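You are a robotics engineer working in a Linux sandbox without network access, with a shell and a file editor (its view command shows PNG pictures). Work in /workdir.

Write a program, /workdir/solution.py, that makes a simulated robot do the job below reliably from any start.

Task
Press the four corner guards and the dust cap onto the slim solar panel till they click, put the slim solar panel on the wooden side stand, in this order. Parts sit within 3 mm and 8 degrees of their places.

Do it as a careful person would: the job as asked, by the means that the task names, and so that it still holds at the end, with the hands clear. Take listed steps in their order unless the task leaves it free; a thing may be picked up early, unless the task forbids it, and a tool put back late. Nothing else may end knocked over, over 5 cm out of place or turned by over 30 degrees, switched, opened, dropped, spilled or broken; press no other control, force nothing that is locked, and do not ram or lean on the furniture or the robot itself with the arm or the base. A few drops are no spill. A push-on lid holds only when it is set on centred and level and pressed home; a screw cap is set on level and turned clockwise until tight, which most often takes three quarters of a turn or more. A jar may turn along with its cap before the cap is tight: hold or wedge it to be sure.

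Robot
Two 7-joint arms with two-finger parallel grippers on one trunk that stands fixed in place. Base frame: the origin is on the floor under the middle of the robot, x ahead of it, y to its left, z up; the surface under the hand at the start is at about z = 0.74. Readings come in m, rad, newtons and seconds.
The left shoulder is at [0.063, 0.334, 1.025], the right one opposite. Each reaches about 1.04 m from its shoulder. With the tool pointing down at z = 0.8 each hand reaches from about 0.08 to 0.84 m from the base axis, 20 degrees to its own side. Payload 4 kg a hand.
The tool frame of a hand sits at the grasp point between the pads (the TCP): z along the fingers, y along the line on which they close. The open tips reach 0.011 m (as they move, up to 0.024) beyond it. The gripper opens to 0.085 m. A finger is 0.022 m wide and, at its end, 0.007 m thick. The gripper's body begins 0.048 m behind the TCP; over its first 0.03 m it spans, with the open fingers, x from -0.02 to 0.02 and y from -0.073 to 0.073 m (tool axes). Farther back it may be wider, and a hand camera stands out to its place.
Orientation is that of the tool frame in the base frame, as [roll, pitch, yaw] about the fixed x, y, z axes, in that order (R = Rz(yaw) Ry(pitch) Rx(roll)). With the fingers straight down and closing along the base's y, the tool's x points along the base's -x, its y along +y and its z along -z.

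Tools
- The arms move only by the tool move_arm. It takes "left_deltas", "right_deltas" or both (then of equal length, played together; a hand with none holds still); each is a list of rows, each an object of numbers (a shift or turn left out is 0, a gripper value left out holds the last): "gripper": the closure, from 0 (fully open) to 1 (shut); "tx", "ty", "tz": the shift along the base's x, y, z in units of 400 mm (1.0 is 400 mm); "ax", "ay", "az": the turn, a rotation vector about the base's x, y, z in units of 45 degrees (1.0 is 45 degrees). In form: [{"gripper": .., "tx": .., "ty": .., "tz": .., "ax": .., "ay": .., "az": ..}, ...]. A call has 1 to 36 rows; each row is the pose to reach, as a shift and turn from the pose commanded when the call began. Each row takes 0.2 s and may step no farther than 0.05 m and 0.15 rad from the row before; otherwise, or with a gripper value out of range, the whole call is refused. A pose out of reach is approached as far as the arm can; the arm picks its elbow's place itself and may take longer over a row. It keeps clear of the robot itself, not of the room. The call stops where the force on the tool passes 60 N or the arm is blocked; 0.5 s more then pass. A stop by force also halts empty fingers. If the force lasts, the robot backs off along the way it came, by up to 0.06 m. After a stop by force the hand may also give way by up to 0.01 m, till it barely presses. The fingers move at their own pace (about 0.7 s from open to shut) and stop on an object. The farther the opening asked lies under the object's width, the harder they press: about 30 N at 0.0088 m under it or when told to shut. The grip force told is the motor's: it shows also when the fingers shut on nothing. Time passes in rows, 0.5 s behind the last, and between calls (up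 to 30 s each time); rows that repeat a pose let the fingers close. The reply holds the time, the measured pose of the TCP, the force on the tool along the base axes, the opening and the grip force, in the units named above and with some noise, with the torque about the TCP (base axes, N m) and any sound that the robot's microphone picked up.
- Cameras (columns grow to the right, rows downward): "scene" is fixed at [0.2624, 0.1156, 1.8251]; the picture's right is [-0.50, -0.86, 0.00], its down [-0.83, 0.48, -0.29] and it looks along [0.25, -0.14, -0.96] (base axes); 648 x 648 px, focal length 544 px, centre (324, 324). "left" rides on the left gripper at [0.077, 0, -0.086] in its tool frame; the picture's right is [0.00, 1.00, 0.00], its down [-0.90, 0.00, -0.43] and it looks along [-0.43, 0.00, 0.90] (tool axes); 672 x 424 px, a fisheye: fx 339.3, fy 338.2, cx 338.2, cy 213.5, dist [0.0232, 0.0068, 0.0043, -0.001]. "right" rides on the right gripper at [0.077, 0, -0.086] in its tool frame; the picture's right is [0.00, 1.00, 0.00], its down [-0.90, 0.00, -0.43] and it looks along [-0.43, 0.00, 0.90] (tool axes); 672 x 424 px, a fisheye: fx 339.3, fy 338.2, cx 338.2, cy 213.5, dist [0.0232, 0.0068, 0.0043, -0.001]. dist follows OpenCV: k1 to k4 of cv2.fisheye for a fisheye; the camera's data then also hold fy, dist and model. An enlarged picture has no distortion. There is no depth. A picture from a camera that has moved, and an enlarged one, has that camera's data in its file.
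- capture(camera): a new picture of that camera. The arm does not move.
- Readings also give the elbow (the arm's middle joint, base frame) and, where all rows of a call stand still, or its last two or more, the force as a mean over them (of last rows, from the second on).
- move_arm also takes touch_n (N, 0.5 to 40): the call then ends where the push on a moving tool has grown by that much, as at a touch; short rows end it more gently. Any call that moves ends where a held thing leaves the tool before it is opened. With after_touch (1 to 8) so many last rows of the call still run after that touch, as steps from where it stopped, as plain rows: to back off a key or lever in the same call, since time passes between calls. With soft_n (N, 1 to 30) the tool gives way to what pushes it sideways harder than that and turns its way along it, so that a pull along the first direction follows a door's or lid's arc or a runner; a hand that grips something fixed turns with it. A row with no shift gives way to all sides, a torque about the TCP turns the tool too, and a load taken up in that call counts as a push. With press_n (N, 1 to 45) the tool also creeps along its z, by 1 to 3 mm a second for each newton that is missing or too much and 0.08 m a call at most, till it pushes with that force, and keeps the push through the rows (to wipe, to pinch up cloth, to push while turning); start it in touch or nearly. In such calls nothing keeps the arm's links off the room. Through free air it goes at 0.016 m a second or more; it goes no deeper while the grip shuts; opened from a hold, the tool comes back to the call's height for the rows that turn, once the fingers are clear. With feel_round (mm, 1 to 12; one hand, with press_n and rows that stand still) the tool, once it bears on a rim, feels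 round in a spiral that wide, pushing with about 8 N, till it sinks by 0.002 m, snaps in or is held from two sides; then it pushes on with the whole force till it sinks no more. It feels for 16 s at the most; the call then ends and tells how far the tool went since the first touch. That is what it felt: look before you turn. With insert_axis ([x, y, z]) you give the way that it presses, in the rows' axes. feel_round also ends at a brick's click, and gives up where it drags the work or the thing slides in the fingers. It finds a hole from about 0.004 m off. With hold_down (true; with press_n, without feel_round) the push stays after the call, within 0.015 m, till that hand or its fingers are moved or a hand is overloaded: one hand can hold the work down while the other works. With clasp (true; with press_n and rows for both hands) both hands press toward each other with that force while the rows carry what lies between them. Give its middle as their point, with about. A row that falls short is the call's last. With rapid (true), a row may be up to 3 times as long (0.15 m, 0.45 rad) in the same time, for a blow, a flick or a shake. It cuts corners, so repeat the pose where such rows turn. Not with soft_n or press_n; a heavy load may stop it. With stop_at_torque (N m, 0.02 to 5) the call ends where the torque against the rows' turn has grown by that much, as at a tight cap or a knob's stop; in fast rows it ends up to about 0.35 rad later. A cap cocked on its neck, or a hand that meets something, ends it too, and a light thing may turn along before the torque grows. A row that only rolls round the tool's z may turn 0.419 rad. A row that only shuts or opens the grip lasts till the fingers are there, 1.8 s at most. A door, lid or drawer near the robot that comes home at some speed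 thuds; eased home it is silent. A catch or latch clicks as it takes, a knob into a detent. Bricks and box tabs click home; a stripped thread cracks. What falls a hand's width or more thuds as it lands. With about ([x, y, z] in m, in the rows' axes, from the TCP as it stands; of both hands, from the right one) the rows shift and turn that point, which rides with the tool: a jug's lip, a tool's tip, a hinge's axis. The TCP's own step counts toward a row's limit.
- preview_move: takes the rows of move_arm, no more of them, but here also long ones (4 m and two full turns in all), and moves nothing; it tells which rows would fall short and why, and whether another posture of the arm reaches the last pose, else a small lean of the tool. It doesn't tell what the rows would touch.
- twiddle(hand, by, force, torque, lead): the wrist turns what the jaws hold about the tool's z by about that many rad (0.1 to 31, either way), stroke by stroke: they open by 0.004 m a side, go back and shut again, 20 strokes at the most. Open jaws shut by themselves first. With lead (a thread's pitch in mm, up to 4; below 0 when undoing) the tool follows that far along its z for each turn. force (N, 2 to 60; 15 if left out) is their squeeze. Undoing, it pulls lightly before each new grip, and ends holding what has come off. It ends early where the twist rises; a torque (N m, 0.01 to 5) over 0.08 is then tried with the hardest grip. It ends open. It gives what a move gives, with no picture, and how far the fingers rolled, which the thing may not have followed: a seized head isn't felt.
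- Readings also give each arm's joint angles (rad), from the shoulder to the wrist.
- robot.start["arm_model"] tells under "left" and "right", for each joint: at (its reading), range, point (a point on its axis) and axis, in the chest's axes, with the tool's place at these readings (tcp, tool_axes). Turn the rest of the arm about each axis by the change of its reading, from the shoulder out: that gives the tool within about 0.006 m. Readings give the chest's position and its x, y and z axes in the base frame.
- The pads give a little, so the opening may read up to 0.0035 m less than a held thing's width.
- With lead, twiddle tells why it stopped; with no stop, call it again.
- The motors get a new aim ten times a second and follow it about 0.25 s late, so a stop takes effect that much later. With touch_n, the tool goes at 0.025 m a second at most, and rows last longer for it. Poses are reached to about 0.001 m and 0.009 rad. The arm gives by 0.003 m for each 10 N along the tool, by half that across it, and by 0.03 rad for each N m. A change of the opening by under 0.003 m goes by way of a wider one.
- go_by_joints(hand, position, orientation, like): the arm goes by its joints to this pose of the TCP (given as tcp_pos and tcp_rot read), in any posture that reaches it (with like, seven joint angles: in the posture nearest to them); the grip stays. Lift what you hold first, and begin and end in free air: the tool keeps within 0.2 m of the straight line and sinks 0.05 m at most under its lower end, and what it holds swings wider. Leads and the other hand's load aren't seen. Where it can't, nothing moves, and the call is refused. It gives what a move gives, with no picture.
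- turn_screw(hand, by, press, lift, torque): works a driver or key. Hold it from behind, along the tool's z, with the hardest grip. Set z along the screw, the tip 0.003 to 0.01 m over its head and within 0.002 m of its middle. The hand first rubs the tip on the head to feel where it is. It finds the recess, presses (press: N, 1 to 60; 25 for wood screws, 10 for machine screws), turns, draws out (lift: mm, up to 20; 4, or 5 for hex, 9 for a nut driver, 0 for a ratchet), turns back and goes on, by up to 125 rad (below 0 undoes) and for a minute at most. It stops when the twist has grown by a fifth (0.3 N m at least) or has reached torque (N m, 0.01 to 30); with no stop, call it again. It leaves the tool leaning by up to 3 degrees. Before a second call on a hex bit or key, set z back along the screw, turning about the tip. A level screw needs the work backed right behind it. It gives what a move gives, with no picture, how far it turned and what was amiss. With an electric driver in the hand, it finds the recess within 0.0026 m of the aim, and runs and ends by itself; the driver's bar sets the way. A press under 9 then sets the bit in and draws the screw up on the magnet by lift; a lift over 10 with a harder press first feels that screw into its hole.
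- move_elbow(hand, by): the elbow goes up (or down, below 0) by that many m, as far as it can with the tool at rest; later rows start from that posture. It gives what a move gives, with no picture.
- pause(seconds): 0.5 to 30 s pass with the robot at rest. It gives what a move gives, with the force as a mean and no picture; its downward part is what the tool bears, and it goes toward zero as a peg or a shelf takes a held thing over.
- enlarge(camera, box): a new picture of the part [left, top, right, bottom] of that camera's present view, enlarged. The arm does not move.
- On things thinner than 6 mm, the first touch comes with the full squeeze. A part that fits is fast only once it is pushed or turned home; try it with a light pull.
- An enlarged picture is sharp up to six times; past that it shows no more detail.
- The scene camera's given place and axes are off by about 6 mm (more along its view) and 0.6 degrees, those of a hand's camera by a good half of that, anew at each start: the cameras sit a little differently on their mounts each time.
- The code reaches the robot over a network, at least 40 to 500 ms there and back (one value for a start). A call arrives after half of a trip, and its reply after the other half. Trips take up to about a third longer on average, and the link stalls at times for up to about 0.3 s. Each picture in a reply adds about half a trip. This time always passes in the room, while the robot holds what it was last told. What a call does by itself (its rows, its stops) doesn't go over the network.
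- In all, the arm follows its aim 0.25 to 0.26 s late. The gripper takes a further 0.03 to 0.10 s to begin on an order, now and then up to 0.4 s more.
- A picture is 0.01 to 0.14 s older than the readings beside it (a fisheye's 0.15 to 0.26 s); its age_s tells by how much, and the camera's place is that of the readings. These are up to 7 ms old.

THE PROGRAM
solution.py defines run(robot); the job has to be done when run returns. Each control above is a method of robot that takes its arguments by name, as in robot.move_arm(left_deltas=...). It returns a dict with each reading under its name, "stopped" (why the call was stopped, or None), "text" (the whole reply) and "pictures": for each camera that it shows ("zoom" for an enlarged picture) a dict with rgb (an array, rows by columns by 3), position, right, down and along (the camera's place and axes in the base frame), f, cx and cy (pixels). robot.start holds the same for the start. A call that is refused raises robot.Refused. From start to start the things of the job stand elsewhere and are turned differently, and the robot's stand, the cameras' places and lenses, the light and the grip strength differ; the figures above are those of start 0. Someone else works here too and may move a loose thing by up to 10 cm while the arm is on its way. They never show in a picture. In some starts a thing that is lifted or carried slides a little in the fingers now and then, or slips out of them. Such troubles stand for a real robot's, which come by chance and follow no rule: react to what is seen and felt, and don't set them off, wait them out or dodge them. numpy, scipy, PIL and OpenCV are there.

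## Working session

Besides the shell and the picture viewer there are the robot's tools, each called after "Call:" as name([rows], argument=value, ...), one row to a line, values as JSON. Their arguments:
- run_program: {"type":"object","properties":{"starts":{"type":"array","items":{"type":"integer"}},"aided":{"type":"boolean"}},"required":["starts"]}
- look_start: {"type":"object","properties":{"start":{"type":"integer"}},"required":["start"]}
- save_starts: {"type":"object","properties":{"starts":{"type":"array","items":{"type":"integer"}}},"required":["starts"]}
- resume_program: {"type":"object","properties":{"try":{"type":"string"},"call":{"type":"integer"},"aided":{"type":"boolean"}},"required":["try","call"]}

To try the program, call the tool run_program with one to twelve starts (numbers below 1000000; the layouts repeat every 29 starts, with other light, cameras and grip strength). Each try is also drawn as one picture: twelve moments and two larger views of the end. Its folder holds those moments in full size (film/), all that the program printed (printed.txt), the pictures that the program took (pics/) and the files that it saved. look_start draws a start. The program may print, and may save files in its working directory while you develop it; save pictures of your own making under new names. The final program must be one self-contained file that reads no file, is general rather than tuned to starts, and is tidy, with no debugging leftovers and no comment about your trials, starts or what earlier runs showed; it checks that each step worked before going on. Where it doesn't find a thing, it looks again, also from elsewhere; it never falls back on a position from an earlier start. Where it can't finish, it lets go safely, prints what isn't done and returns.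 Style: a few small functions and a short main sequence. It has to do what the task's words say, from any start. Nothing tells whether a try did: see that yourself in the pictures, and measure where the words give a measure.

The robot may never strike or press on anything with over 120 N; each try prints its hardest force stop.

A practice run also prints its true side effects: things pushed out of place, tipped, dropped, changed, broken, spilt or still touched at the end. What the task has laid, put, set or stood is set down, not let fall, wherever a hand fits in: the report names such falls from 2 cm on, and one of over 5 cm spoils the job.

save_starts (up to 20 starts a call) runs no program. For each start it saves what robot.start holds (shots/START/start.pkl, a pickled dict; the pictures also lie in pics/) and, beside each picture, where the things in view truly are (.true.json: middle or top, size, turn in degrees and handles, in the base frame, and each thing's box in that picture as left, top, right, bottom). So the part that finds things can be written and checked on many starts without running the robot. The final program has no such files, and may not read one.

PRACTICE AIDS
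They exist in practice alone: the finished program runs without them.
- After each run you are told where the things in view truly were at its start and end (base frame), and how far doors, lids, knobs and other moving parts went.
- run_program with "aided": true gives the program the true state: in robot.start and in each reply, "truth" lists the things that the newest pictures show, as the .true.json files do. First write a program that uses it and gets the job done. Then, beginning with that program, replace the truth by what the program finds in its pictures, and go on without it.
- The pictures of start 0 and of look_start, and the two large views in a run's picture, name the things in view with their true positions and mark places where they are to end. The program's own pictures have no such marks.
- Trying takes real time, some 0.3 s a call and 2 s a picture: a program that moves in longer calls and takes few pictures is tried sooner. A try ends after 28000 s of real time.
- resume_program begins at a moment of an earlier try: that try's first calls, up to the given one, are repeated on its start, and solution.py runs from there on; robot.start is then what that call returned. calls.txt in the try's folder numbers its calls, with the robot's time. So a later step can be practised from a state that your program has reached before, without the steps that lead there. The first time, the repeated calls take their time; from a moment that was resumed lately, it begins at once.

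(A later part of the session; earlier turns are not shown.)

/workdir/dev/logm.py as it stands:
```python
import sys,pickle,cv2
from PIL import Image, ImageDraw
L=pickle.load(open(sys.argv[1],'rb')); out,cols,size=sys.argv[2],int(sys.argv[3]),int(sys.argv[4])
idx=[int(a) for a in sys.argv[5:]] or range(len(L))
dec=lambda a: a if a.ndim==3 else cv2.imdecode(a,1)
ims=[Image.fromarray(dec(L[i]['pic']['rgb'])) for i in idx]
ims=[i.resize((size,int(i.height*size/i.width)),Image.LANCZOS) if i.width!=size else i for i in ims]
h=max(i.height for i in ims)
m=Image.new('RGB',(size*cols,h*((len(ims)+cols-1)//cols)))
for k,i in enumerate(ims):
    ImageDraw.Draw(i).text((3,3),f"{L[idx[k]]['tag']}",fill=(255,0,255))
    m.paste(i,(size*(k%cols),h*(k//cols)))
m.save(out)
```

Call:
run_program(starts=[103,104,105,106,107,108,109,110,111,112,113,114])

```text
start 103: the program ran to its end; ended at 350 s after 253 calls; force stops 0; side effects: none; picture: runs/034_start103/film.png
truly, at the start (base frame, m): corner guard middle [0.722, 0.184, 0.754], turned -38.0 degrees; corner guard middle [0.462, -0.057, 0.754], turned -94.0 degrees; corner guard middle [0.823, 0.211, 0.754], turned -141.0 degrees; corner guard middle [0.687, 0.289, 0.754], turned 151.0 degrees; dust cap middle [0.458, -0.115, 0.748], turned -76.0 degrees; slim solar panel middle [0.515, 0.298, 0.753], turned 73.0 degrees; wooden side stand top [0.568, -0.297, 0.764], turned -90.0 degrees; leaflet middle [0.776, -0.115, 0.873], turned -91.0 degrees
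truly, at the end (base frame, m): corner guard middle [0.551, -0.167, 0.784], turned 90.0 degrees; corner guard middle [0.55, -0.425, 0.784], turned -180.0 degrees; corner guard middle [0.586, -0.425, 0.784], turned -90.0 degrees; corner guard middle [0.586, -0.168, 0.784], turned 0.0 degrees; dust cap middle [0.568, -0.208, 0.791], turned -166.0 degrees; slim solar panel middle [0.568, -0.296, 0.777], turned 90.0 degrees; wooden side stand top [0.568, -0.297, 0.764], turned -90.0 degrees; spring plunger middle [0.468, -0.547, 0.773], turned -90.0 degrees; spring plunger middle [0.518, -0.547, 0.773], turned -90.0 degrees; spring plunger middle [0.568, -0.547, 0.773], turned -90.0 degrees; plunger holder middle [0.568, -0.547, 0.748], turned -90.0 degrees; spring plunger middle [0.618, -0.547, 0.773], turned -90.0 degrees; spring plunger middle [0.668, -0.547, 0.773], turned -90.0 degrees; union nut middle [0.453, -0.696, 0.747], turned 90.0 degrees
345s #250 pic33 Done: all five parts have clicked in, and the panel lies on the stand.

start 104: the program ran to its end; ended at 345 s after 242 calls; force stops 0; side effects: none; picture: runs/034_start104/film.png
truly, at the start (base frame, m): corner guard middle [0.493, 0.11, 0.754], turned -11.0 degrees; corner guard middle [0.579, 0.271, 0.754], turned 90.0 degrees; corner guard middle [0.796, 0.16, 0.754], turned -3.0 degrees; corner guard middle [0.398, -0.116, 0.754], turned -18.0 degrees; dust cap middle [0.407, 0.146, 0.748], turned 17.0 degrees; slim solar panel middle [0.584, 0.006, 0.757], turned -16.0 degrees; wooden side stand top [0.568, -0.297, 0.764], turned -90.0 degrees
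truly, at the end (base frame, m): corner guard middle [0.551, -0.17, 0.784], turned 90.0 degrees; corner guard middle [0.586, -0.17, 0.784], turned 0.0 degrees; corner guard middle [0.586, -0.428, 0.784], turned -90.0 degrees; corner guard middle [0.55, -0.428, 0.784], turned 180.0 degrees; dust cap middle [0.568, -0.387, 0.791], turned 17.0 degrees; slim solar panel middle [0.568, -0.299, 0.777], turned -90.0 degrees; wooden side stand top [0.568, -0.297, 0.764], turned -90.0 degrees; spring plunger middle [0.468, -0.547, 0.773], turned -90.0 degrees; spring plunger middle [0.518, -0.547, 0.773], turned -90.0 degrees; spring plunger middle [0.568, -0.547, 0.773], turned -90.0 degrees; plunger holder middle [0.568, -0.547, 0.748], turned -90.0 degrees; spring plunger middle [0.618, -0.547, 0.773], turned -90.0 degrees; spring plunger middle [0.668, -0.547, 0.773], turned -90.0 degrees; union nut middle [0.453, -0.696, 0.747], turned 90.0 degrees
340s #239 pic33 Done: all five parts have clicked in, and the panel lies on the stand.

start 105: the program ran to its end; ended at 364 s after 236 calls; force stops 0; side effects: none; picture: runs/034_start105/film.png
truly, at the start (base frame, m): corner guard middle [0.531, 0.261, 0.754], turned -92.0 degrees; corner guard middle [0.532, 0.119, 0.754], turned -151.0 degrees; corner guard middle [0.776, 0.209, 0.754], turned 29.0 degrees; corner guard middle [0.563, -0.171, 0.754], turned 164.0 degrees; dust cap middle [0.467, -0.003, 0.748], turned 10.0 degrees; slim solar panel middle [0.652, -0.011, 0.757], turned -170.0 degrees; wooden side stand top [0.618, -0.397, 0.764], turned -90.0 degrees; black plug middle [0.754, 0.494, 0.746], turned -90.0 degrees
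truly, at the end (base frame, m): corner guard middle [0.637, -0.268, 0.784], turned -1.0 degrees; corner guard middle [0.601, -0.268, 0.784], turned 90.0 degrees; corner guard middle [0.637, -0.525, 0.784], turned -90.0 degrees; corner guard middle [0.602, -0.525, 0.784], turned -180.0 degrees; dust cap middle [0.619, -0.484, 0.791], turned 14.0 degrees; slim solar panel middle [0.619, -0.396, 0.777], turned -90.0 degrees; wooden side stand top [0.618, -0.397, 0.764], turned -90.0 degrees; spring plunger middle [0.518, -0.647, 0.773], turned -90.0 degrees; spring plunger middle [0.568, -0.647, 0.773], turned -90.0 degrees; spring plunger middle [0.618, -0.647, 0.773], turned -90.0 degrees; plunger holder middle [0.618, -0.647, 0.748], turned -90.0 degrees; spring plunger middle [0.668, -0.647, 0.773], turned -90.0 degrees
358s #233 pic33 Done: all five parts have clicked in, and the panel lies on the stand.

start 106: the program ran to its end; ended at 601 s after 331 calls; force stops 0; side effects: none; picture: runs/034_start106/film.png
truly, at the start (base frame, m): corner guard middle [0.532, 0.311, 0.754], turned 43.0 degrees; corner guard middle [0.602, 0.38, 0.754], turned -43.0 degrees; corner guard middle [0.492, 0.223, 0.754], turned -174.0 degrees; corner guard middle [0.755, 0.275, 0.754], turned -37.0 degrees; dust cap middle [0.558, 0.231, 0.748], turned -100.0 degrees; slim solar panel middle [0.612, 0.1, 0.757], turned -173.0 degrees; wooden side stand top [0.618, -0.247, 0.764], turned -90.0 degrees
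truly, at the end (base frame, m): corner guard middle [0.6, -0.117, 0.784], turned 90.0 degrees; corner guard middle [0.635, -0.117, 0.784], turned 0.0 degrees; corner guard middle [0.635, -0.374, 0.784], turned -90.0 degrees; corner guard middle [0.6, -0.374, 0.784], turned 180.0 degrees; dust cap middle [0.618, -0.158, 0.791], turned 169.0 degrees; slim solar panel middle [0.618, -0.246, 0.777], turned 90.0 degrees; wooden side stand top [0.618, -0.247, 0.764], turned -90.0 degrees; spring plunger middle [0.518, -0.497, 0.773], turned -90.0 degrees; spring plunger middle [0.568, -0.497, 0.773], turned -90.0 degrees; spring plunger middle [0.618, -0.497, 0.773], turned -90.0 degrees; plunger holder middle [0.618, -0.497, 0.748], turned -90.0 degrees; union nut middle [0.503, -0.646, 0.747], turned 90.0 degrees; spring plunger middle [0.668, -0.497, 0.773], turned -90.0 degrees; union nut middle [0.511, -0.713, 0.747], turned 90.0 degrees; spring plunger middle [0.718, -0.497, 0.773], turned -90.0 degrees
112s #51 pic14 Looking again: the fingers missed the corner guard.
292s #165 pic30 Looking again: the right arm stopped short: stopped in row 13 (right hand): the held thing left the tool; the commanded pose is now the measured one.
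426s #228 pic41 Looking again: the right arm stopped short: stopped in row 1 (right hand): the held thing left the tool; the commanded pose is now the measured one.
595s #328 pic57 Done: all five parts have clicked in, and the panel lies on the stand.

start 107: the program ran to its end; ended at 527 s after 267 calls; force stops 0; side effects: none; picture: runs/034_start107/film.png
truly, at the start (base frame, m): corner guard middle [0.498, -0.004, 0.754], turned 12.0 degrees; corner guard middle [0.691, 0.196, 0.754], turned 91.0 degrees; corner guard middle [0.51, -0.063, 0.754], turned -162.0 degrees; corner guard middle [0.477, 0.091, 0.754], turned -33.0 degrees; dust cap middle [0.844, 0.048, 0.748], turned 110.0 degrees; slim solar panel middle [0.658, -0.052, 0.777], turned -90.0 degrees; wooden side stand top [0.618, -0.397, 0.764], turned -90.0 degrees; leaflet middle [0.831, -0.232, 0.873], turned -96.0 degrees
truly, at the end (base frame, m): corner guard middle [0.601, -0.526, 0.784], turned 180.0 degrees; corner guard middle [0.637, -0.268, 0.784], turned 0.0 degrees; corner guard middle [0.636, -0.526, 0.784], turned -90.0 degrees; corner guard middle [0.601, -0.268, 0.784], turned 90.0 degrees; dust cap middle [0.619, -0.485, 0.791], turned 170.0 degrees; slim solar panel middle [0.619, -0.397, 0.777], turned -90.0 degrees; wooden side stand top [0.618, -0.397, 0.764], turned -90.0 degrees; spring plunger middle [0.518, -0.647, 0.773], turned -90.0 degrees; spring plunger middle [0.568, -0.647, 0.773], turned -90.0 degrees; spring plunger middle [0.618, -0.647, 0.773], turned -90.0 degrees; plunger holder middle [0.618, -0.647, 0.748], turned -90.0 degrees; spring plunger middle [0.668, -0.647, 0.773], turned -90.0 degrees
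92s #37 pic12 Looking again: the fingers missed the corner guard.
373s #186 go_by_joints left [-0.243, 0.204, -0.079, 1.454, 0.017, 1.487, -0.002] None
442s #230 pic36 Looking again: the right arm stopped short: stopped in row 11 (right hand): the held thing left the tool; the commanded pose is now the measured one.
521s #264 pic44 Done: all five parts have clicked in, and the panel lies on the stand.

start 108: the program ran to its end; ended at 355 s after 149 calls; force stops 0; side effects: none; picture: runs/034_start108/film.png
truly, at the start (base frame, m): corner guard middle [0.511, 0.206, 0.754], turned 142.0 degrees; corner guard middle [0.566, 0.327, 0.754], turned -96.0 degrees; corner guard middle [0.817, 0.291, 0.754], turned -110.0 degrees; corner guard middle [0.421, -0.08, 0.754], turned -128.0 degrees; dust cap middle [0.436, 0.159, 0.748], turned -69.0 degrees; slim solar panel middle [0.563, 0.071, 0.757], turned 175.0 degrees; wooden side stand top [0.568, -0.247, 0.764], turned -90.0 degrees; leaflet middle [0.836, 0.01, 0.873], turned -92.0 degrees
truly, at the end (base frame, m): corner guard middle [0.511, 0.206, 0.754], turned 142.0 degrees; corner guard middle [0.635, 0.269, 0.754], turned 120.0 degrees; corner guard middle [0.451, 0.0, 0.754], turned 150.0 degrees; corner guard middle [0.421, -0.08, 0.754], turned -128.0 degrees; dust cap middle [0.436, 0.159, 0.748], turned -69.0 degrees; slim solar panel middle [0.607, 0.089, 0.777], turned -91.0 degrees; wooden side stand top [0.568, -0.247, 0.764], turned -90.0 degrees; spring plunger middle [0.468, -0.497, 0.773], turned -90.0 degrees; spring plunger middle [0.518, -0.497, 0.773], turned -90.0 degrees; leaflet middle [0.836, 0.01, 0.873], turned -92.0 degrees; spring plunger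 middle [0.568, -0.497, 0.773], turned -90.0 degrees; plunger holder middle [0.568, -0.497, 0.748], turned -90.0 degrees; spring plunger middle [0.618, -0.497, 0.773], turned -90.0 degrees; union nut middle [0.453, -0.646, 0.747], turned 90.0 degrees; black plug middle [0.704, 0.644, 0.746], turned -90.0 degrees; spring plunger middle [0.668, -0.497, 0.773], turned -90.0 degrees
49s #20 pic5 Looking again: the fingers met something on their way to the solar panel.
179s #76 pic20 Looking again: the left arm stopped short: stopped in row 10 (left hand): the held thing left the tool; the commanded pose is now the measured one.
282s #119 pic29 Looking again: the left arm stopped short: None.
286s #121 pic29 Looking again: the left arm stopped short: None.
351s #147 pic37 Looking again: the left arm stopped short: None.
355s #149 pic37 Looking again: the left arm stopped short: None.
aborted

start 109: the program ran to its end; ended at 313 s after 216 calls; force stops 0; side effects: none; picture: runs/034_start109/film.png
truly, at the start (base frame, m): corner guard middle [0.628, 0.063, 0.754], turned 70.0 degrees; corner guard middle [0.668, 0.284, 0.754], turned 37.0 degrees; corner guard middle [0.44, 0.392, 0.754], turned -135.0 degrees; corner guard middle [0.367, 0.237, 0.754], turned 70.0 degrees; dust cap middle [0.426, 0.297, 0.748], turned 168.0 degrees; slim solar panel middle [0.353, 0.039, 0.753], turned -120.0 degrees; wooden side stand top [0.468, -0.197, 0.764], turned -90.0 degrees; black plug middle [0.604, 0.694, 0.746], turned -90.0 degrees; leaflet middle [0.819, -0.037, 0.873], turned -86.0 degrees
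truly, at the end (base frame, m): corner guard middle [0.451, -0.327, 0.784], turned 180.0 degrees; corner guard middle [0.451, -0.069, 0.784], turned 90.0 degrees; corner guard middle [0.486, -0.069, 0.784], turned -1.0 degrees; corner guard middle [0.486, -0.327, 0.784], turned -90.0 degrees; dust cap middle [0.468, -0.286, 0.791], turned 79.0 degrees; slim solar panel middle [0.468, -0.198, 0.777], turned -90.0 degrees; wooden side stand top [0.468, -0.197, 0.764], turned -90.0 degrees; spring plunger middle [0.418, -0.447, 0.773], turned -90.0 degrees; spring plunger middle [0.368, -0.447, 0.773], turned -90.0 degrees; spring plunger middle [0.468, -0.447, 0.773], turned -90.0 degrees; spring plunger middle [0.518, -0.447, 0.773], turned -90.0 degrees; plunger holder middle [0.468, -0.447, 0.748], turned -90.0 degrees; spring plunger middle [0.568, -0.447, 0.773], turned -90.0 degrees; union nut middle [0.353, -0.596, 0.747], turned 90.0 degrees; union nut middle [0.361, -0.663, 0.747], turned 90.0 degrees; vacuum bar middle [0.488, -0.722, 0.773], turned -90.0 degrees
267s #187 feel True
305s #213 pic32 Done: all five parts have clicked in, and the panel lies on the stand.

start 110: the program ran to its end; ended at 379 s after 222 calls; force stops 0; side effects: none; picture: runs/034_start110/film.png
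truly, at the start (base frame, m): corner guard middle [0.394, 0.206, 0.754], turned 56.0 degrees; corner guard middle [0.713, 0.143, 0.754], turned 45.0 degrees; corner guard middle [0.647, 0.207, 0.754], turned 59.0 degrees; corner guard middle [0.443, -0.14, 0.754], turned 147.0 degrees; dust cap middle [0.427, -0.193, 0.748], turned 11.0 degrees; slim solar panel middle [0.558, -0.052, 0.777], turned -90.0 degrees; wooden side stand top [0.518, -0.397, 0.764], turned -90.0 degrees; black plug middle [0.654, 0.494, 0.746], turned -90.0 degrees; leaflet middle [0.842, -0.166, 0.873], turned -84.0 degrees; spring plunger middle [0.468, -0.647, 0.773], turned -90.0 degrees; spring plunger middle [0.418, -0.647, 0.773], turned -90.0 degrees; spring plunger middle [0.518, -0.647, 0.773], turned -90.0 degrees
truly, at the end (base frame, m): corner guard middle [0.5, -0.265, 0.784], turned 90.0 degrees; corner guard middle [0.499, -0.523, 0.784], turned -180.0 degrees; corner guard middle [0.535, -0.265, 0.784], turned 0.0 degrees; corner guard middle [0.535, -0.523, 0.784], turned -90.0 degrees; dust cap middle [0.517, -0.482, 0.791], turned 11.0 degrees; slim solar panel middle [0.517, -0.394, 0.777], turned -90.0 degrees; wooden side stand top [0.518, -0.397, 0.764], turned -90.0 degrees; spring plunger middle [0.418, -0.647, 0.773], turned -90.0 degrees; spring plunger middle [0.468, -0.647, 0.773], turned -90.0 degrees; spring plunger middle [0.518, -0.647, 0.773], turned -90.0 degrees; spring plunger middle [0.568, -0.647, 0.773], turned -90.0 degrees; plunger holder middle [0.518, -0.647, 0.748], turned -90.0 degrees; black plug middle [0.654, 0.494, 0.746], turned -90.0 degrees; spring plunger middle [0.618, -0.647, 0.773], turned -90.0 degrees
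372s #219 pic31 Done: all five parts have clicked in, and the panel lies on the stand.

start 111: the program ran to its end; ended at 633 s after 335 calls; force stops 0; side effects: none; picture: runs/034_start111/film.png
truly, at the start (base frame, m): corner guard middle [0.486, 0.124, 0.754], turned 131.0 degrees; corner guard middle [0.465, 0.211, 0.754], turned -149.0 degrees; corner guard middle [0.467, -0.048, 0.754], turned -118.0 degrees; corner guard middle [0.429, 0.143, 0.754], turned -136.0 degrees; dust cap middle [0.735, 0.157, 0.748], turned -75.0 degrees; slim solar panel middle [0.608, 0.048, 0.777], turned -90.0 degrees; wooden side stand top [0.568, -0.297, 0.764], turned -90.0 degrees; leaflet middle [0.805, -0.109, 0.873], turned -100.0 degrees; spring plunger middle [0.518, -0.547, 0.773], turned -90.0 degrees
truly, at the end (base frame, m): corner guard middle [0.587, -0.168, 0.784], turned 0.0 degrees; corner guard middle [0.552, -0.168, 0.784], turned 90.0 degrees; corner guard middle [0.587, -0.426, 0.784], turned -90.0 degrees; corner guard middle [0.551, -0.426, 0.784], turned 180.0 degrees; dust cap middle [0.569, -0.385, 0.791], turned -75.0 degrees; slim solar panel middle [0.569, -0.297, 0.777], turned -90.0 degrees; wooden side stand top [0.568, -0.297, 0.764], turned -90.0 degrees; spring plunger middle [0.468, -0.547, 0.773], turned -90.0 degrees; spring plunger middle [0.518, -0.547, 0.773], turned -90.0 degrees; spring plunger middle [0.568, -0.547, 0.773], turned -90.0 degrees; plunger holder middle [0.568, -0.547, 0.748], turned -90.0 degrees; spring plunger middle [0.618, -0.547, 0.773], turned -90.0 degrees; spring plunger middle [0.668, -0.547, 0.773], turned -90.0 degrees; union nut middle [0.453, -0.696, 0.747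], turned 90.0 degrees
122s #62 pic15 Looking again: the fingers missed the corner guard.
275s #150 pic28 Looking again: the right arm stopped short: stopped in row 6 (right hand): the held thing left the tool; the commanded pose is now the measured one.
394s #200 pic38 Looking again: the left arm stopped short: stopped in row 18 (left hand): the held thing left the tool; the commanded pose is now the measured one.
627s #332 pic56 Done: all five parts have clicked in, and the panel lies on the stand.

start 112: the program ran to its end; ended at 352 s after 215 calls; force stops 0; side effects: none; picture: runs/034_start112/film.png
truly, at the start (base frame, m): corner guard middle [0.524, 0.292, 0.754], turned 45.0 degrees; corner guard middle [0.4, 0.369, 0.754], turned -156.0 degrees; corner guard middle [0.363, 0.014, 0.754], turned -147.0 degrees; corner guard middle [0.558, 0.356, 0.754], turned 70.0 degrees; dust cap middle [0.44, 0.171, 0.748], turned -64.0 degrees; slim solar panel middle [0.647, 0.187, 0.756], turned -80.0 degrees; wooden side stand top [0.518, -0.247, 0.764], turned -90.0 degrees
truly, at the end (base frame, m): corner guard middle [0.5, -0.375, 0.784], turned -180.0 degrees; corner guard middle [0.501, -0.118, 0.784], turned 90.0 degrees; corner guard middle [0.536, -0.375, 0.784], turned -90.0 degrees; corner guard middle [0.536, -0.118, 0.784], turned 0.0 degrees; dust cap middle [0.518, -0.335, 0.791], turned -64.0 degrees; slim solar panel middle [0.518, -0.247, 0.777], turned -90.0 degrees; wooden side stand top [0.518, -0.247, 0.764], turned -90.0 degrees; spring plunger middle [0.418, -0.497, 0.773], turned -90.0 degrees; spring plunger middle [0.468, -0.497, 0.773], turned -90.0 degrees; spring plunger middle [0.518,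 -0.497, 0.773], turned -90.0 degrees; spring plunger middle [0.568, -0.497, 0.773], turned -90.0 degrees; plunger holder middle [0.518, -0.497, 0.748], turned -90.0 degrees; spring plunger middle [0.618, -0.497, 0.773], turned -90.0 degrees; union nut middle [0.403, -0.646, 0.747], turned 90.0 degrees; union nut middle [0.411, -0.713, 0.747], turned 90.0 degrees
14s #5 go_by_joints left [-0.253, 0.204, -0.091, 1.454, 0.017, 1.485, -0.021] None
346s #212 pic32 Done: all five parts have clicked in, and the panel lies on the stand.

start 113: the program ran to its end; ended at 330 s after 247 calls; force stops 0; side effects: none; picture: runs/034_start113/film.png
truly, at the start (base frame, m): corner guard middle [0.552, 0.203, 0.754], turned 110.0 degrees; corner guard middle [0.468, -0.049, 0.754], turned 148.0 degrees; corner guard middle [0.76, -0.048, 0.754], turned 25.0 degrees; corner guard middle [0.745, 0.147, 0.754], turned -54.0 degrees; dust cap middle [0.517, 0.011, 0.748], turned -174.0 degrees; slim solar panel middle [0.658, -0.002, 0.777], turned -90.0 degrees; wooden side stand top [0.618, -0.347, 0.764], turned -90.0 degrees
truly, at the end (base frame, m): corner guard middle [0.599, -0.22, 0.784], turned 90.0 degrees; corner guard middle [0.636, -0.478, 0.784], turned -90.0 degrees; corner guard middle [0.601, -0.478, 0.784], turned 180.0 degrees; corner guard middle [0.635, -0.22, 0.784], turned 0.0 degrees; dust cap middle [0.618, -0.437, 0.791], turned -173.0 degrees; slim solar panel middle [0.618, -0.349, 0.777], turned -90.0 degrees; wooden side stand top [0.618, -0.347, 0.764], turned -90.0 degrees; spring plunger middle [0.518, -0.597, 0.773], turned -90.0 degrees; spring plunger middle [0.568, -0.597, 0.773], turned -90.0 degrees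; spring plunger middle [0.618, -0.597, 0.773], turned -90.0 degrees; plunger holder middle [0.618, -0.597, 0.748], turned -90.0 degrees; spring plunger middle [0.668, -0.597, 0.773], turned -90.0 degrees
289s #218 feel True
325s #244 pic32 Done: all five parts have clicked in, and the panel lies on the stand.

start 114: the program ran to its end; ended at 411 s after 262 calls; force stops 0; side effects: none; picture: runs/034_start114/film.png
truly, at the start (base frame, m): corner guard middle [0.595, 0.244, 0.754], turned -143.0 degrees; corner guard middle [0.562, 0.303, 0.754], turned 159.0 degrees; corner guard middle [0.743, 0.1, 0.754], turned -17.0 degrees; corner guard middle [0.444, 0.078, 0.754], turned -171.0 degrees; dust cap middle [0.412, -0.026, 0.748], turned 57.0 degrees; slim solar panel middle [0.608, 0.048, 0.777], turned -90.0 degrees; wooden side stand top [0.568, -0.297, 0.764], turned -90.0 degrees
truly, at the end (base frame, m): corner guard middle [0.55, -0.169, 0.784], turned 91.0 degrees; corner guard middle [0.586, -0.169, 0.784], turned 1.0 degrees; corner guard middle [0.587, -0.427, 0.784], turned -89.0 degrees; corner guard middle [0.551, -0.427, 0.784], turned -180.0 degrees; dust cap middle [0.569, -0.386, 0.791], turned 55.0 degrees; slim solar panel middle [0.568, -0.298, 0.777], turned -90.0 degrees; wooden side stand top [0.568, -0.297, 0.764], turned -90.0 degrees; spring plunger middle [0.468, -0.547, 0.773], turned -90.0 degrees; spring plunger middle [0.518, -0.547, 0.773], turned -90.0 degrees; spring plunger middle [0.568, -0.547, 0.773], turned -90.0 degrees; plunger holder middle [0.568, -0.547, 0.748], turned -90.0 degrees; spring plunger middle [0.618, -0.547, 0.773], turned -90.0 degrees; spring plunger middle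 [0.668, -0.547, 0.773], turned -90.0 degrees; union nut middle [0.453, -0.696, 0.747], turned 90.0 degrees
12s #5 go_by_joints left [-0.251, 0.202, -0.086, 1.457, 0.016, 1.484, -0.019] None
171s #103 pic18 Looking again: the left arm stopped short: stopped in row 8 (left hand): the held thing left the tool; the commanded pose is now the measured one.
406s #259 pic39 Done: all five parts have clicked in, and the panel lies on the stand.
```

```bash
cd /workdir; grep -v fit_panel runs/034_start108/trace.txt | grep -v ' pattern' | awk '($1+0>=36 && $1+0<=52) || ($1+0>=165 && $1+0<=360) || $1=="***"' | grep 'q \[\|\*\*\*\|picked\|find_\|set_aside\|joints\|survey\|reach' | cut -c1-330
```

```text
36s #12    mv r 14 [583.4  97.7 941.4] [180.   -0.3   1.1] F [-0.4, -0.3, 0.2] w 0.085 0.1 q [0.7, 1.0, -0.1, 0.5, 0.1, 1.6, -0.7]  
40s #14    mv r 13 [560.4  48.5 934.2] [179.7   0.   85.8] F [-0.2, -0.2, -0.3] w 0.085 0.1 q [0.5, 0.9, -0.3, 0.9, 0.3, 1.4, 0.7]  
40s #15 find_panel [564.   68.8 763.2][  0.5  -0.5 175.3]
45s #16    mv r 14 [564.5  68.3 832.6] [-179.9    0.1   -4.6] F [0.5, 0.5, 0.1] w 0.0761 0.1 q [0.7, 1.0, 0.0, 1.0, -0.0, 1.2, -0.7]  
*** 49s #20 pic5 Looking again: the fingers met something on their way to the solar panel.
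168s #68    mv l 20 [568.7 325.2 834.3] [-179.9    0.6  -95.8] F [-0.4, 0.6, -0.5] w 0.0276 0.0 q [-0.4, 0.8, -0.6, 1.6, 0.5, 1.0, 1.2]  
176s #75 picked left corner guard [566.7 325.1 740. ][  0.    0.  -95.6] grasp [ 0.  -0.  39.9][180.   0.  -0.]
179s #76    mv l 14 [565.3 224.2 857.9] [179.8   0.1 -29.5] F [-0.6, -1.7, -0.6] w 0.0002 35.0 q [-0.0, 0.7, -0.3, 1.5, 0.3, 1.0, 0.1] stopped in row 10 (left hand): the held thing left the tool; the commanded pose is now the measured one ['stopped in row 10 (left hand): the held thing left the tool; the commanded pose is now th
*** 179s #76 pic20 Looking again: the left arm stopped short: stopped in row 10 (left hand): the held thing left the tool; the commanded pose is now the measured one.
186s #79    mv l 21 [ 529.3  280.6 1150.3] [-179.8    0.1 -179.9] F [-0.7, -0.3, -0.9] w 0.0853 0.0 q [-0.4, 0.6, -1.1, 1.0, 0.5, 1.8, 2.7]  
191s #80    mv r 22 [ 530.5 -281.7 1148.1] [ 179.9   -0.2 -179.9] F [0.2, 0.4, -0.1] w 0.0852 0.0 q [-0.3, 0.5, -0.9, 1.0, 0.4, 1.8, 2.7]  
199s #83    mv l 36 [ 548.5  360.  1119.8] [179.9   0.2  89.8] F [-0.7, -0.6, 0.0] w 0.0047 0.1 q [-0.1, 0.4, -0.0, 1.1, 0.0, 1.6, -1.5]  
207s #84    mv r 36 [ 551.4 -361.  1118.8] [-179.8   -0.3  -89.9] F [-0.5, 0.2, 0.6] w 0.0042 0.0 q [0.0, 0.4, 0.1, 1.1, -0.0, 1.6, -1.5]  
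207s #86 survey [('cor', [423.0, -86.0]), ('cor', [509.0, 206.0]), ('cor', [635.0, 271.0]), ('cor', [816.0, 289.0]), ('dus', [436.0, 159.0])]
218s #87    mv l 7 [ 418.8  448.7 1079.1] [180.   -0.1 104.5] F [0.2, 0.4, 1.0] w 0.0047 0.1 q [-0.3, 0.2, 0.1, 1.6, -0.0, 1.4, -1.5]  
221s #88    mv r 15 [577.6 125.6 938.8] [-178.2   -2.3    0.2] F [0.2, 0.5, 0.7] w 0.0851 0.1 q [0.7, 1.0, -0.2, 0.5, 0.2, 1.5, -0.8]  
223s #91 find_panel [605.4  97.1 779.4][ -0.3   0.  -90. ]
228s #92    mv r 18 [ 419.2 -451.9 1078.6] [179.9  -0.1 -62.6] F [0.3, -0.3, -0.4] w 0.0851 0.1 q [-0.2, 0.2, 0.2, 1.6, -0.0, 1.4, -0.7]  
234s #94    mv l 21 [586.2 343.2 852.6] [-173.8   -5.9  -49.7] F [0.6, -0.9, 0.1] w 0.0047 0.1 q [-0.3, 0.7, -0.5, 1.7, 0.4, 0.7, 0.5]  
236s #95    mv l 8 [795.7 337.6 852.3] [-173.7   -5.9  -49.6] F [0.3, -0.6, 0.0] w 0.0407 0.0 q [-0.1, 1.2, -0.4, 0.6, 0.4, 1.3, 0.7]  
236s #96 find_upright corner guard [817.  289.6 740. ][   0.     0.  -109.8] 0.223 tilt 0 low 740.0
239s #97    mv l 6 [587.6 341.3 853. ] [-173.8   -5.9  -49.6] F [-0.2, -0.3, 0.3] w 0.0407 0.0 q [-0.3, 0.7, -0.5, 1.7, 0.4, 0.8, 0.5]  
242s #98    mv l 9 [586.6 303.5 833.9] [-179.9  -48.   -19.7] F [-0.6, -0.6, -0.3] w 0.0407 0.0 q [-0.5, 0.7, -0.4, 2.3, 0.3, -0.6, 0.3]  
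245s #99    mv l 8 [790.2 300.4 833.3] [-179.9  -48.   -19.8] F [-0.2, -0.4, -0.2] w 0.0283 0.1 q [-0.4, 1.0, -0.5, 1.6, 0.4, -0.1, 0.2]  
252s #105 picked left corner guard [817.  289.6 740. ][   0.     0.  -109.8] grasp [ -0.  -12.9  40.4][180.  -48.1  90. ]
254s #106    mv l 6 [585.8 300.3 851.8] [-179.8  -48.   -19.8] F [0.4, -0.7, -0.5] w 0.016 43.9 q [-0.5, 0.7, -0.4, 2.3, 0.3, -0.5, 0.2]  
259s #107    mv l 24 [456.4  10.8 850.9] [-179.8  -48.2 -120.2] F [-0.4, 0.0, 0.6] w 0.016 43.7 q [-0.4, 1.4, -1.4, 1.5, 0.6, 1.0, 1.3]  
263s #110    mv l 7 [456.4  10.6 781.2] [-179.8  -48.2 -120.2] F [-0.6, -1.3, 0.6] w 0.016 44.1 q [-0.4, 1.5, -1.3, 1.5, 0.7, 0.9, 1.3] stopped in row 7 (left hand): the force on the tool changed by as much as was asked; the commanded pose now lies on the row's line, as far along as the tool got ["stopped in row 7 (left hand): t
266s #112 set_aside left [456.6  11.1 832.7][-179.9  -48.1 -120.2]
270s #113    mv l 17 [631.9 319.6 855.3] [-180.     0.1  -52.4] F [-0.2, -0.5, 0.0] w 0.0395 0.0 q [-0.4, 1.0, -0.8, 1.3, 0.7, 1.2, 0.4]  
270s #114 find_upright corner guard [637.9 271.1 740. ][ 0.   0.  29.5] 1.817 tilt 0 low 740.0
274s #115    mv l 14 [639.6 312.3 833.2] [180.    0.2  39.5] F [-0.1, -0.8, -0.7] w 0.0851 0.0 q [-0.2, 0.9, -0.5, 1.3, 0.4, 1.1, -1.0]  
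274s #116 find_tumbled corner guard [645.2 275.9 757.4][-112.5   -0.3  119.7] 0.198 tilt 112 low 739.5
280s #117    mv l 26 [618.  260.6 833.8] [-180.    -1.9 -150.4] F [0.2, 0.4, 0.5] w 0.0284 0.0 q [-0.4, 1.1, -1.2, 1.3, 1.0, 1.3, 1.9]  
*** 282s #119 pic29 Looking again: the left arm stopped short: None.
*** 286s #121 pic29 Looking again: the left arm stopped short: None.
292s #125    mv l 12 [ 449.9  179.7 1149.3] [ 179.8    0.  -179.9] F [-0.4, -1.0, 0.1] w 0.0851 0.1 q [-0.4, 0.6, -1.5, 1.2, 0.7, 1.8, 2.2]  
299s #126    mv r 33 [ 450.1 -181.5 1149.5] [ 179.8    0.  -179.7] F [-1.5, -0.3, 0.3] w 0.0851 0.1 q [-0.0, 0.3, -0.6, 1.2, 0.2, 1.7, 2.6]  
308s #129    mv l 36 [ 470.5  260.6 1120.3] [179.8   0.   90. ] F [-0.5, 0.6, -0.6] w 0.0057 0.1 q [-0.2, 0.3, -0.4, 1.3, 0.1, 1.6, -1.8]  
315s #130    mv r 36 [ 469.6 -261.9 1118.4] [179.9   0.  -89.6] F [0.6, 0.2, 0.0] w 0.0041 0.1 q [0.3, 0.2, 0.2, 1.3, -0.0, 1.6, -1.7]  
315s #132 survey [('cor', [422.0, -85.0]), ('cor', [450.0, -3.0]), ('cor', [509.0, 206.0]), ('cor', [634.0, 270.0]), ('dus', [436.0, 159.0])]
326s #133    mv l 8 [ 420.3  450.1 1079.2] [-180.     0.1  123.6] F [-0.1, -0.3, 0.5] w 0.0057 0.1 q [-0.5, 0.2, -0.2, 1.6, 0.0, 1.4, -1.9]  
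329s #134    mv r 14 [582.3  63.5 940.5] [-180.    -0.2    0.4] F [1.0, 0.7, 0.1] w 0.0845 0.0 q [0.6, 0.9, -0.1, 0.7, 0.1, 1.5, -0.7]  
331s #137 find_panel [605.8  96.9 780.2][ -0.2  -0.  -90. ]
336s #138    mv r 16 [ 420.3 -452.1 1078. ] [179.9   0.1 -56.3] F [-0.1, 0.2, -0.8] w 0.0845 0.0 q [-0.2, 0.2, 0.2, 1.6, -0.0, 1.4, -0.6]  
339s #139    mv l 13 [616.6 229.3 857.2] [179.9  -0.2  39.6] F [0.4, 0.0, 0.4] w 0.0409 0.0 q [-0.1, 0.8, -0.5, 1.3, 0.4, 1.1, -1.2]  
339s #140 find_upright corner guard [637.9 271.8 740. ][ 0.   0.  30.2] 1.388 tilt 0 low 740.0
343s #141    mv l 14 [637.7 234.9 834.2] [-179.9    0.   -52.1] F [0.6, -0.2, 0.0] w 0.0851 0.1 q [-0.2, 1.0, -0.8, 1.2, 0.7, 1.2, 0.3]  
343s #142 find_tumbled corner guard [645.2 276.1 757.8][-113.     0.2  119.9] 0.197 tilt 113 low 739.8
347s #143    mv l 15 [618.  261.7 833.5] [ 180.    -1.6 -149.9] F [-0.1, -0.3, -0.2] w 0.0277 0.0 q [-0.4, 1.1, -1.2, 1.3, 1.0, 1.3, 1.9]  
*** 351s #147 pic37 Looking again: the left arm stopped short: None.
*** 355s #149 pic37 Looking again: the left arm stopped short: None.
```

```bash
cd /workdir; grep -v fit_panel runs/034_start108/trace.txt | grep -v ' pattern' | awk '($1+0>=278 && $1+0<=290) || ($1+0>=345) || ($1+0>=44 && $1+0<=52)' | cut -c1-420; python3 dev/logm.py runs/034_start108/log.pkl v/a.png 4 400 5 28 29 37
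```

```text
45s #16    mv r 14 [564.5  68.3 832.6] [-179.9    0.1   -4.6] F [0.5, 0.5, 0.1] w 0.0761 0.1 q [0.7, 1.0, 0.0, 1.0, -0.0, 1.2, -0.7]  
46s #17    mv r 3 [564.3  68.5 786.9] [-179.9    0.1   -4.6] F [-0.3, 0.1, 0.6] w 0.0761 0.2 q   
47s #18    mv r 1 [563.8  69.6 784.8] [-179.9    0.1   -4.6] F [0.2, -0.2, 0.0] w 0.0761 0.0 q   
48s #19    mv r 1 [563.9  68.8 784.9] [-179.9    0.1   -4.6] F [-0.3, -0.6, 0.1] w 0.0761 0.1 q   
49s #20    mv r 5 [564.2  67.9 773.4] [-179.7    0.1   -4.6] F [-0.2, -0.7, 1.7] w 0.0761 0.3 q  stopped in row 5 (right hand): the force on the tool changed by as much as was asked; the commanded pose now lies on the row's line, as far along as the tool got ["stopped in row 5 (right hand): the force on the tool changed by as much as was asked; the commanded pose now lies on the row's line, as far along as t"]
51s #21    mv l 2 [ 421.6  449.6 1080.5] [-180.     0.1  110.7] F [0.0, -0.5, -0.1] w 0.0152 0.0 q   
52s #22    mv r 2 [563.8  68.4 773. ] [-179.8    0.1   -4.6] F [0.0, 0.2, 0.4] w 0.0852 0.0 q   
280s #117    mv l 26 [618.  260.6 833.8] [-180.    -1.9 -150.4] F [0.2, 0.4, 0.5] w 0.0284 0.0 q [-0.4, 1.1, -1.2, 1.3, 1.0, 1.3, 1.9]  
281s #118    mv l 3 [621.  255.  801.8] [-179.    -1.8 -150.5] F [1.2, -4.5, 17.9] w 0.0302 3.8 q   
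282s #119    mv l 1 [621.7 254.1 801.1] [-178.5   -2.2 -150.6] F [1.8, -8.8, 26.5] w 0.0308 7.1 q   
284s #120    mv l 2 [621.8 254.7 802.7] [-178.3   -2.4 -150.6] F [-1.7, 0.0, 1.8] w 0.0409 0.8 q   
286s #121    mv l 3 [616.3 263.8 816. ] [ 179.5   -2.1 -150.5] F [-0.2, 0.0, -0.6] w 0.0409 0.0 q   
287s #122    mv l 2 [616.5 263.8 816.1] [ 179.5   -2.1 -150.5] F [-0.5, -1.0, 0.7] w 0.0507 0.0 q   
288s #123    mv l 2 [616.4 263.8 834.3] [ 179.5   -2.1 -150.5] F [-0.3, -0.1, -0.3] w 0.0507 0.0 q   
289s #124    mv r 2 [ 419.3 -451.7 1078.5] [179.9  -0.1 -62.5] F [0.3, 0.7, 0.6] w 0.0851 0.0 q   
347s #143    mv l 15 [618.  261.7 833.5] [ 180.    -1.6 -149.9] F [-0.1, -0.3, -0.2] w 0.0277 0.0 q [-0.4, 1.1, -1.2, 1.3, 1.0, 1.3, 1.9]  
348s #144    mv l 3 [617.9 260.6 798.4] [-179.5   -1.5 -150. ] F [-3.3, 1.2, 12.8] w 0.0277 0.1 q   
349s #145    mv l 1 [619.  258.6 797.9] [-179.    -1.5 -150.1] F [-2.9, -1.4, 17.8] w 0.0282 1.0 q   
350s #146    mv l 1 [620.4 256.6 797.5] [-178.9   -1.8 -150.4] F [-2.7, -4.8, 23.3] w 0.0291 3.5 q   
351s #147    mv l 1 [621.4 255.2 796.9] [-179.1   -1.5 -150.3] F [-1.2, -9.5, 30.3] w 0.0302 6.7 q   
354s #148    mv l 2 [621.9 256.9 798.4] [-179.    -1.6 -150.3] F [0.2, 0.7, -0.1] w 0.0397 0.1 q   
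355s #149    mv l 3 [616.8 265.3 813.6] [ 178.7   -1.4 -149.8] F [-0.6, -0.2, 0.2] w 0.0401 0.2 q   
```

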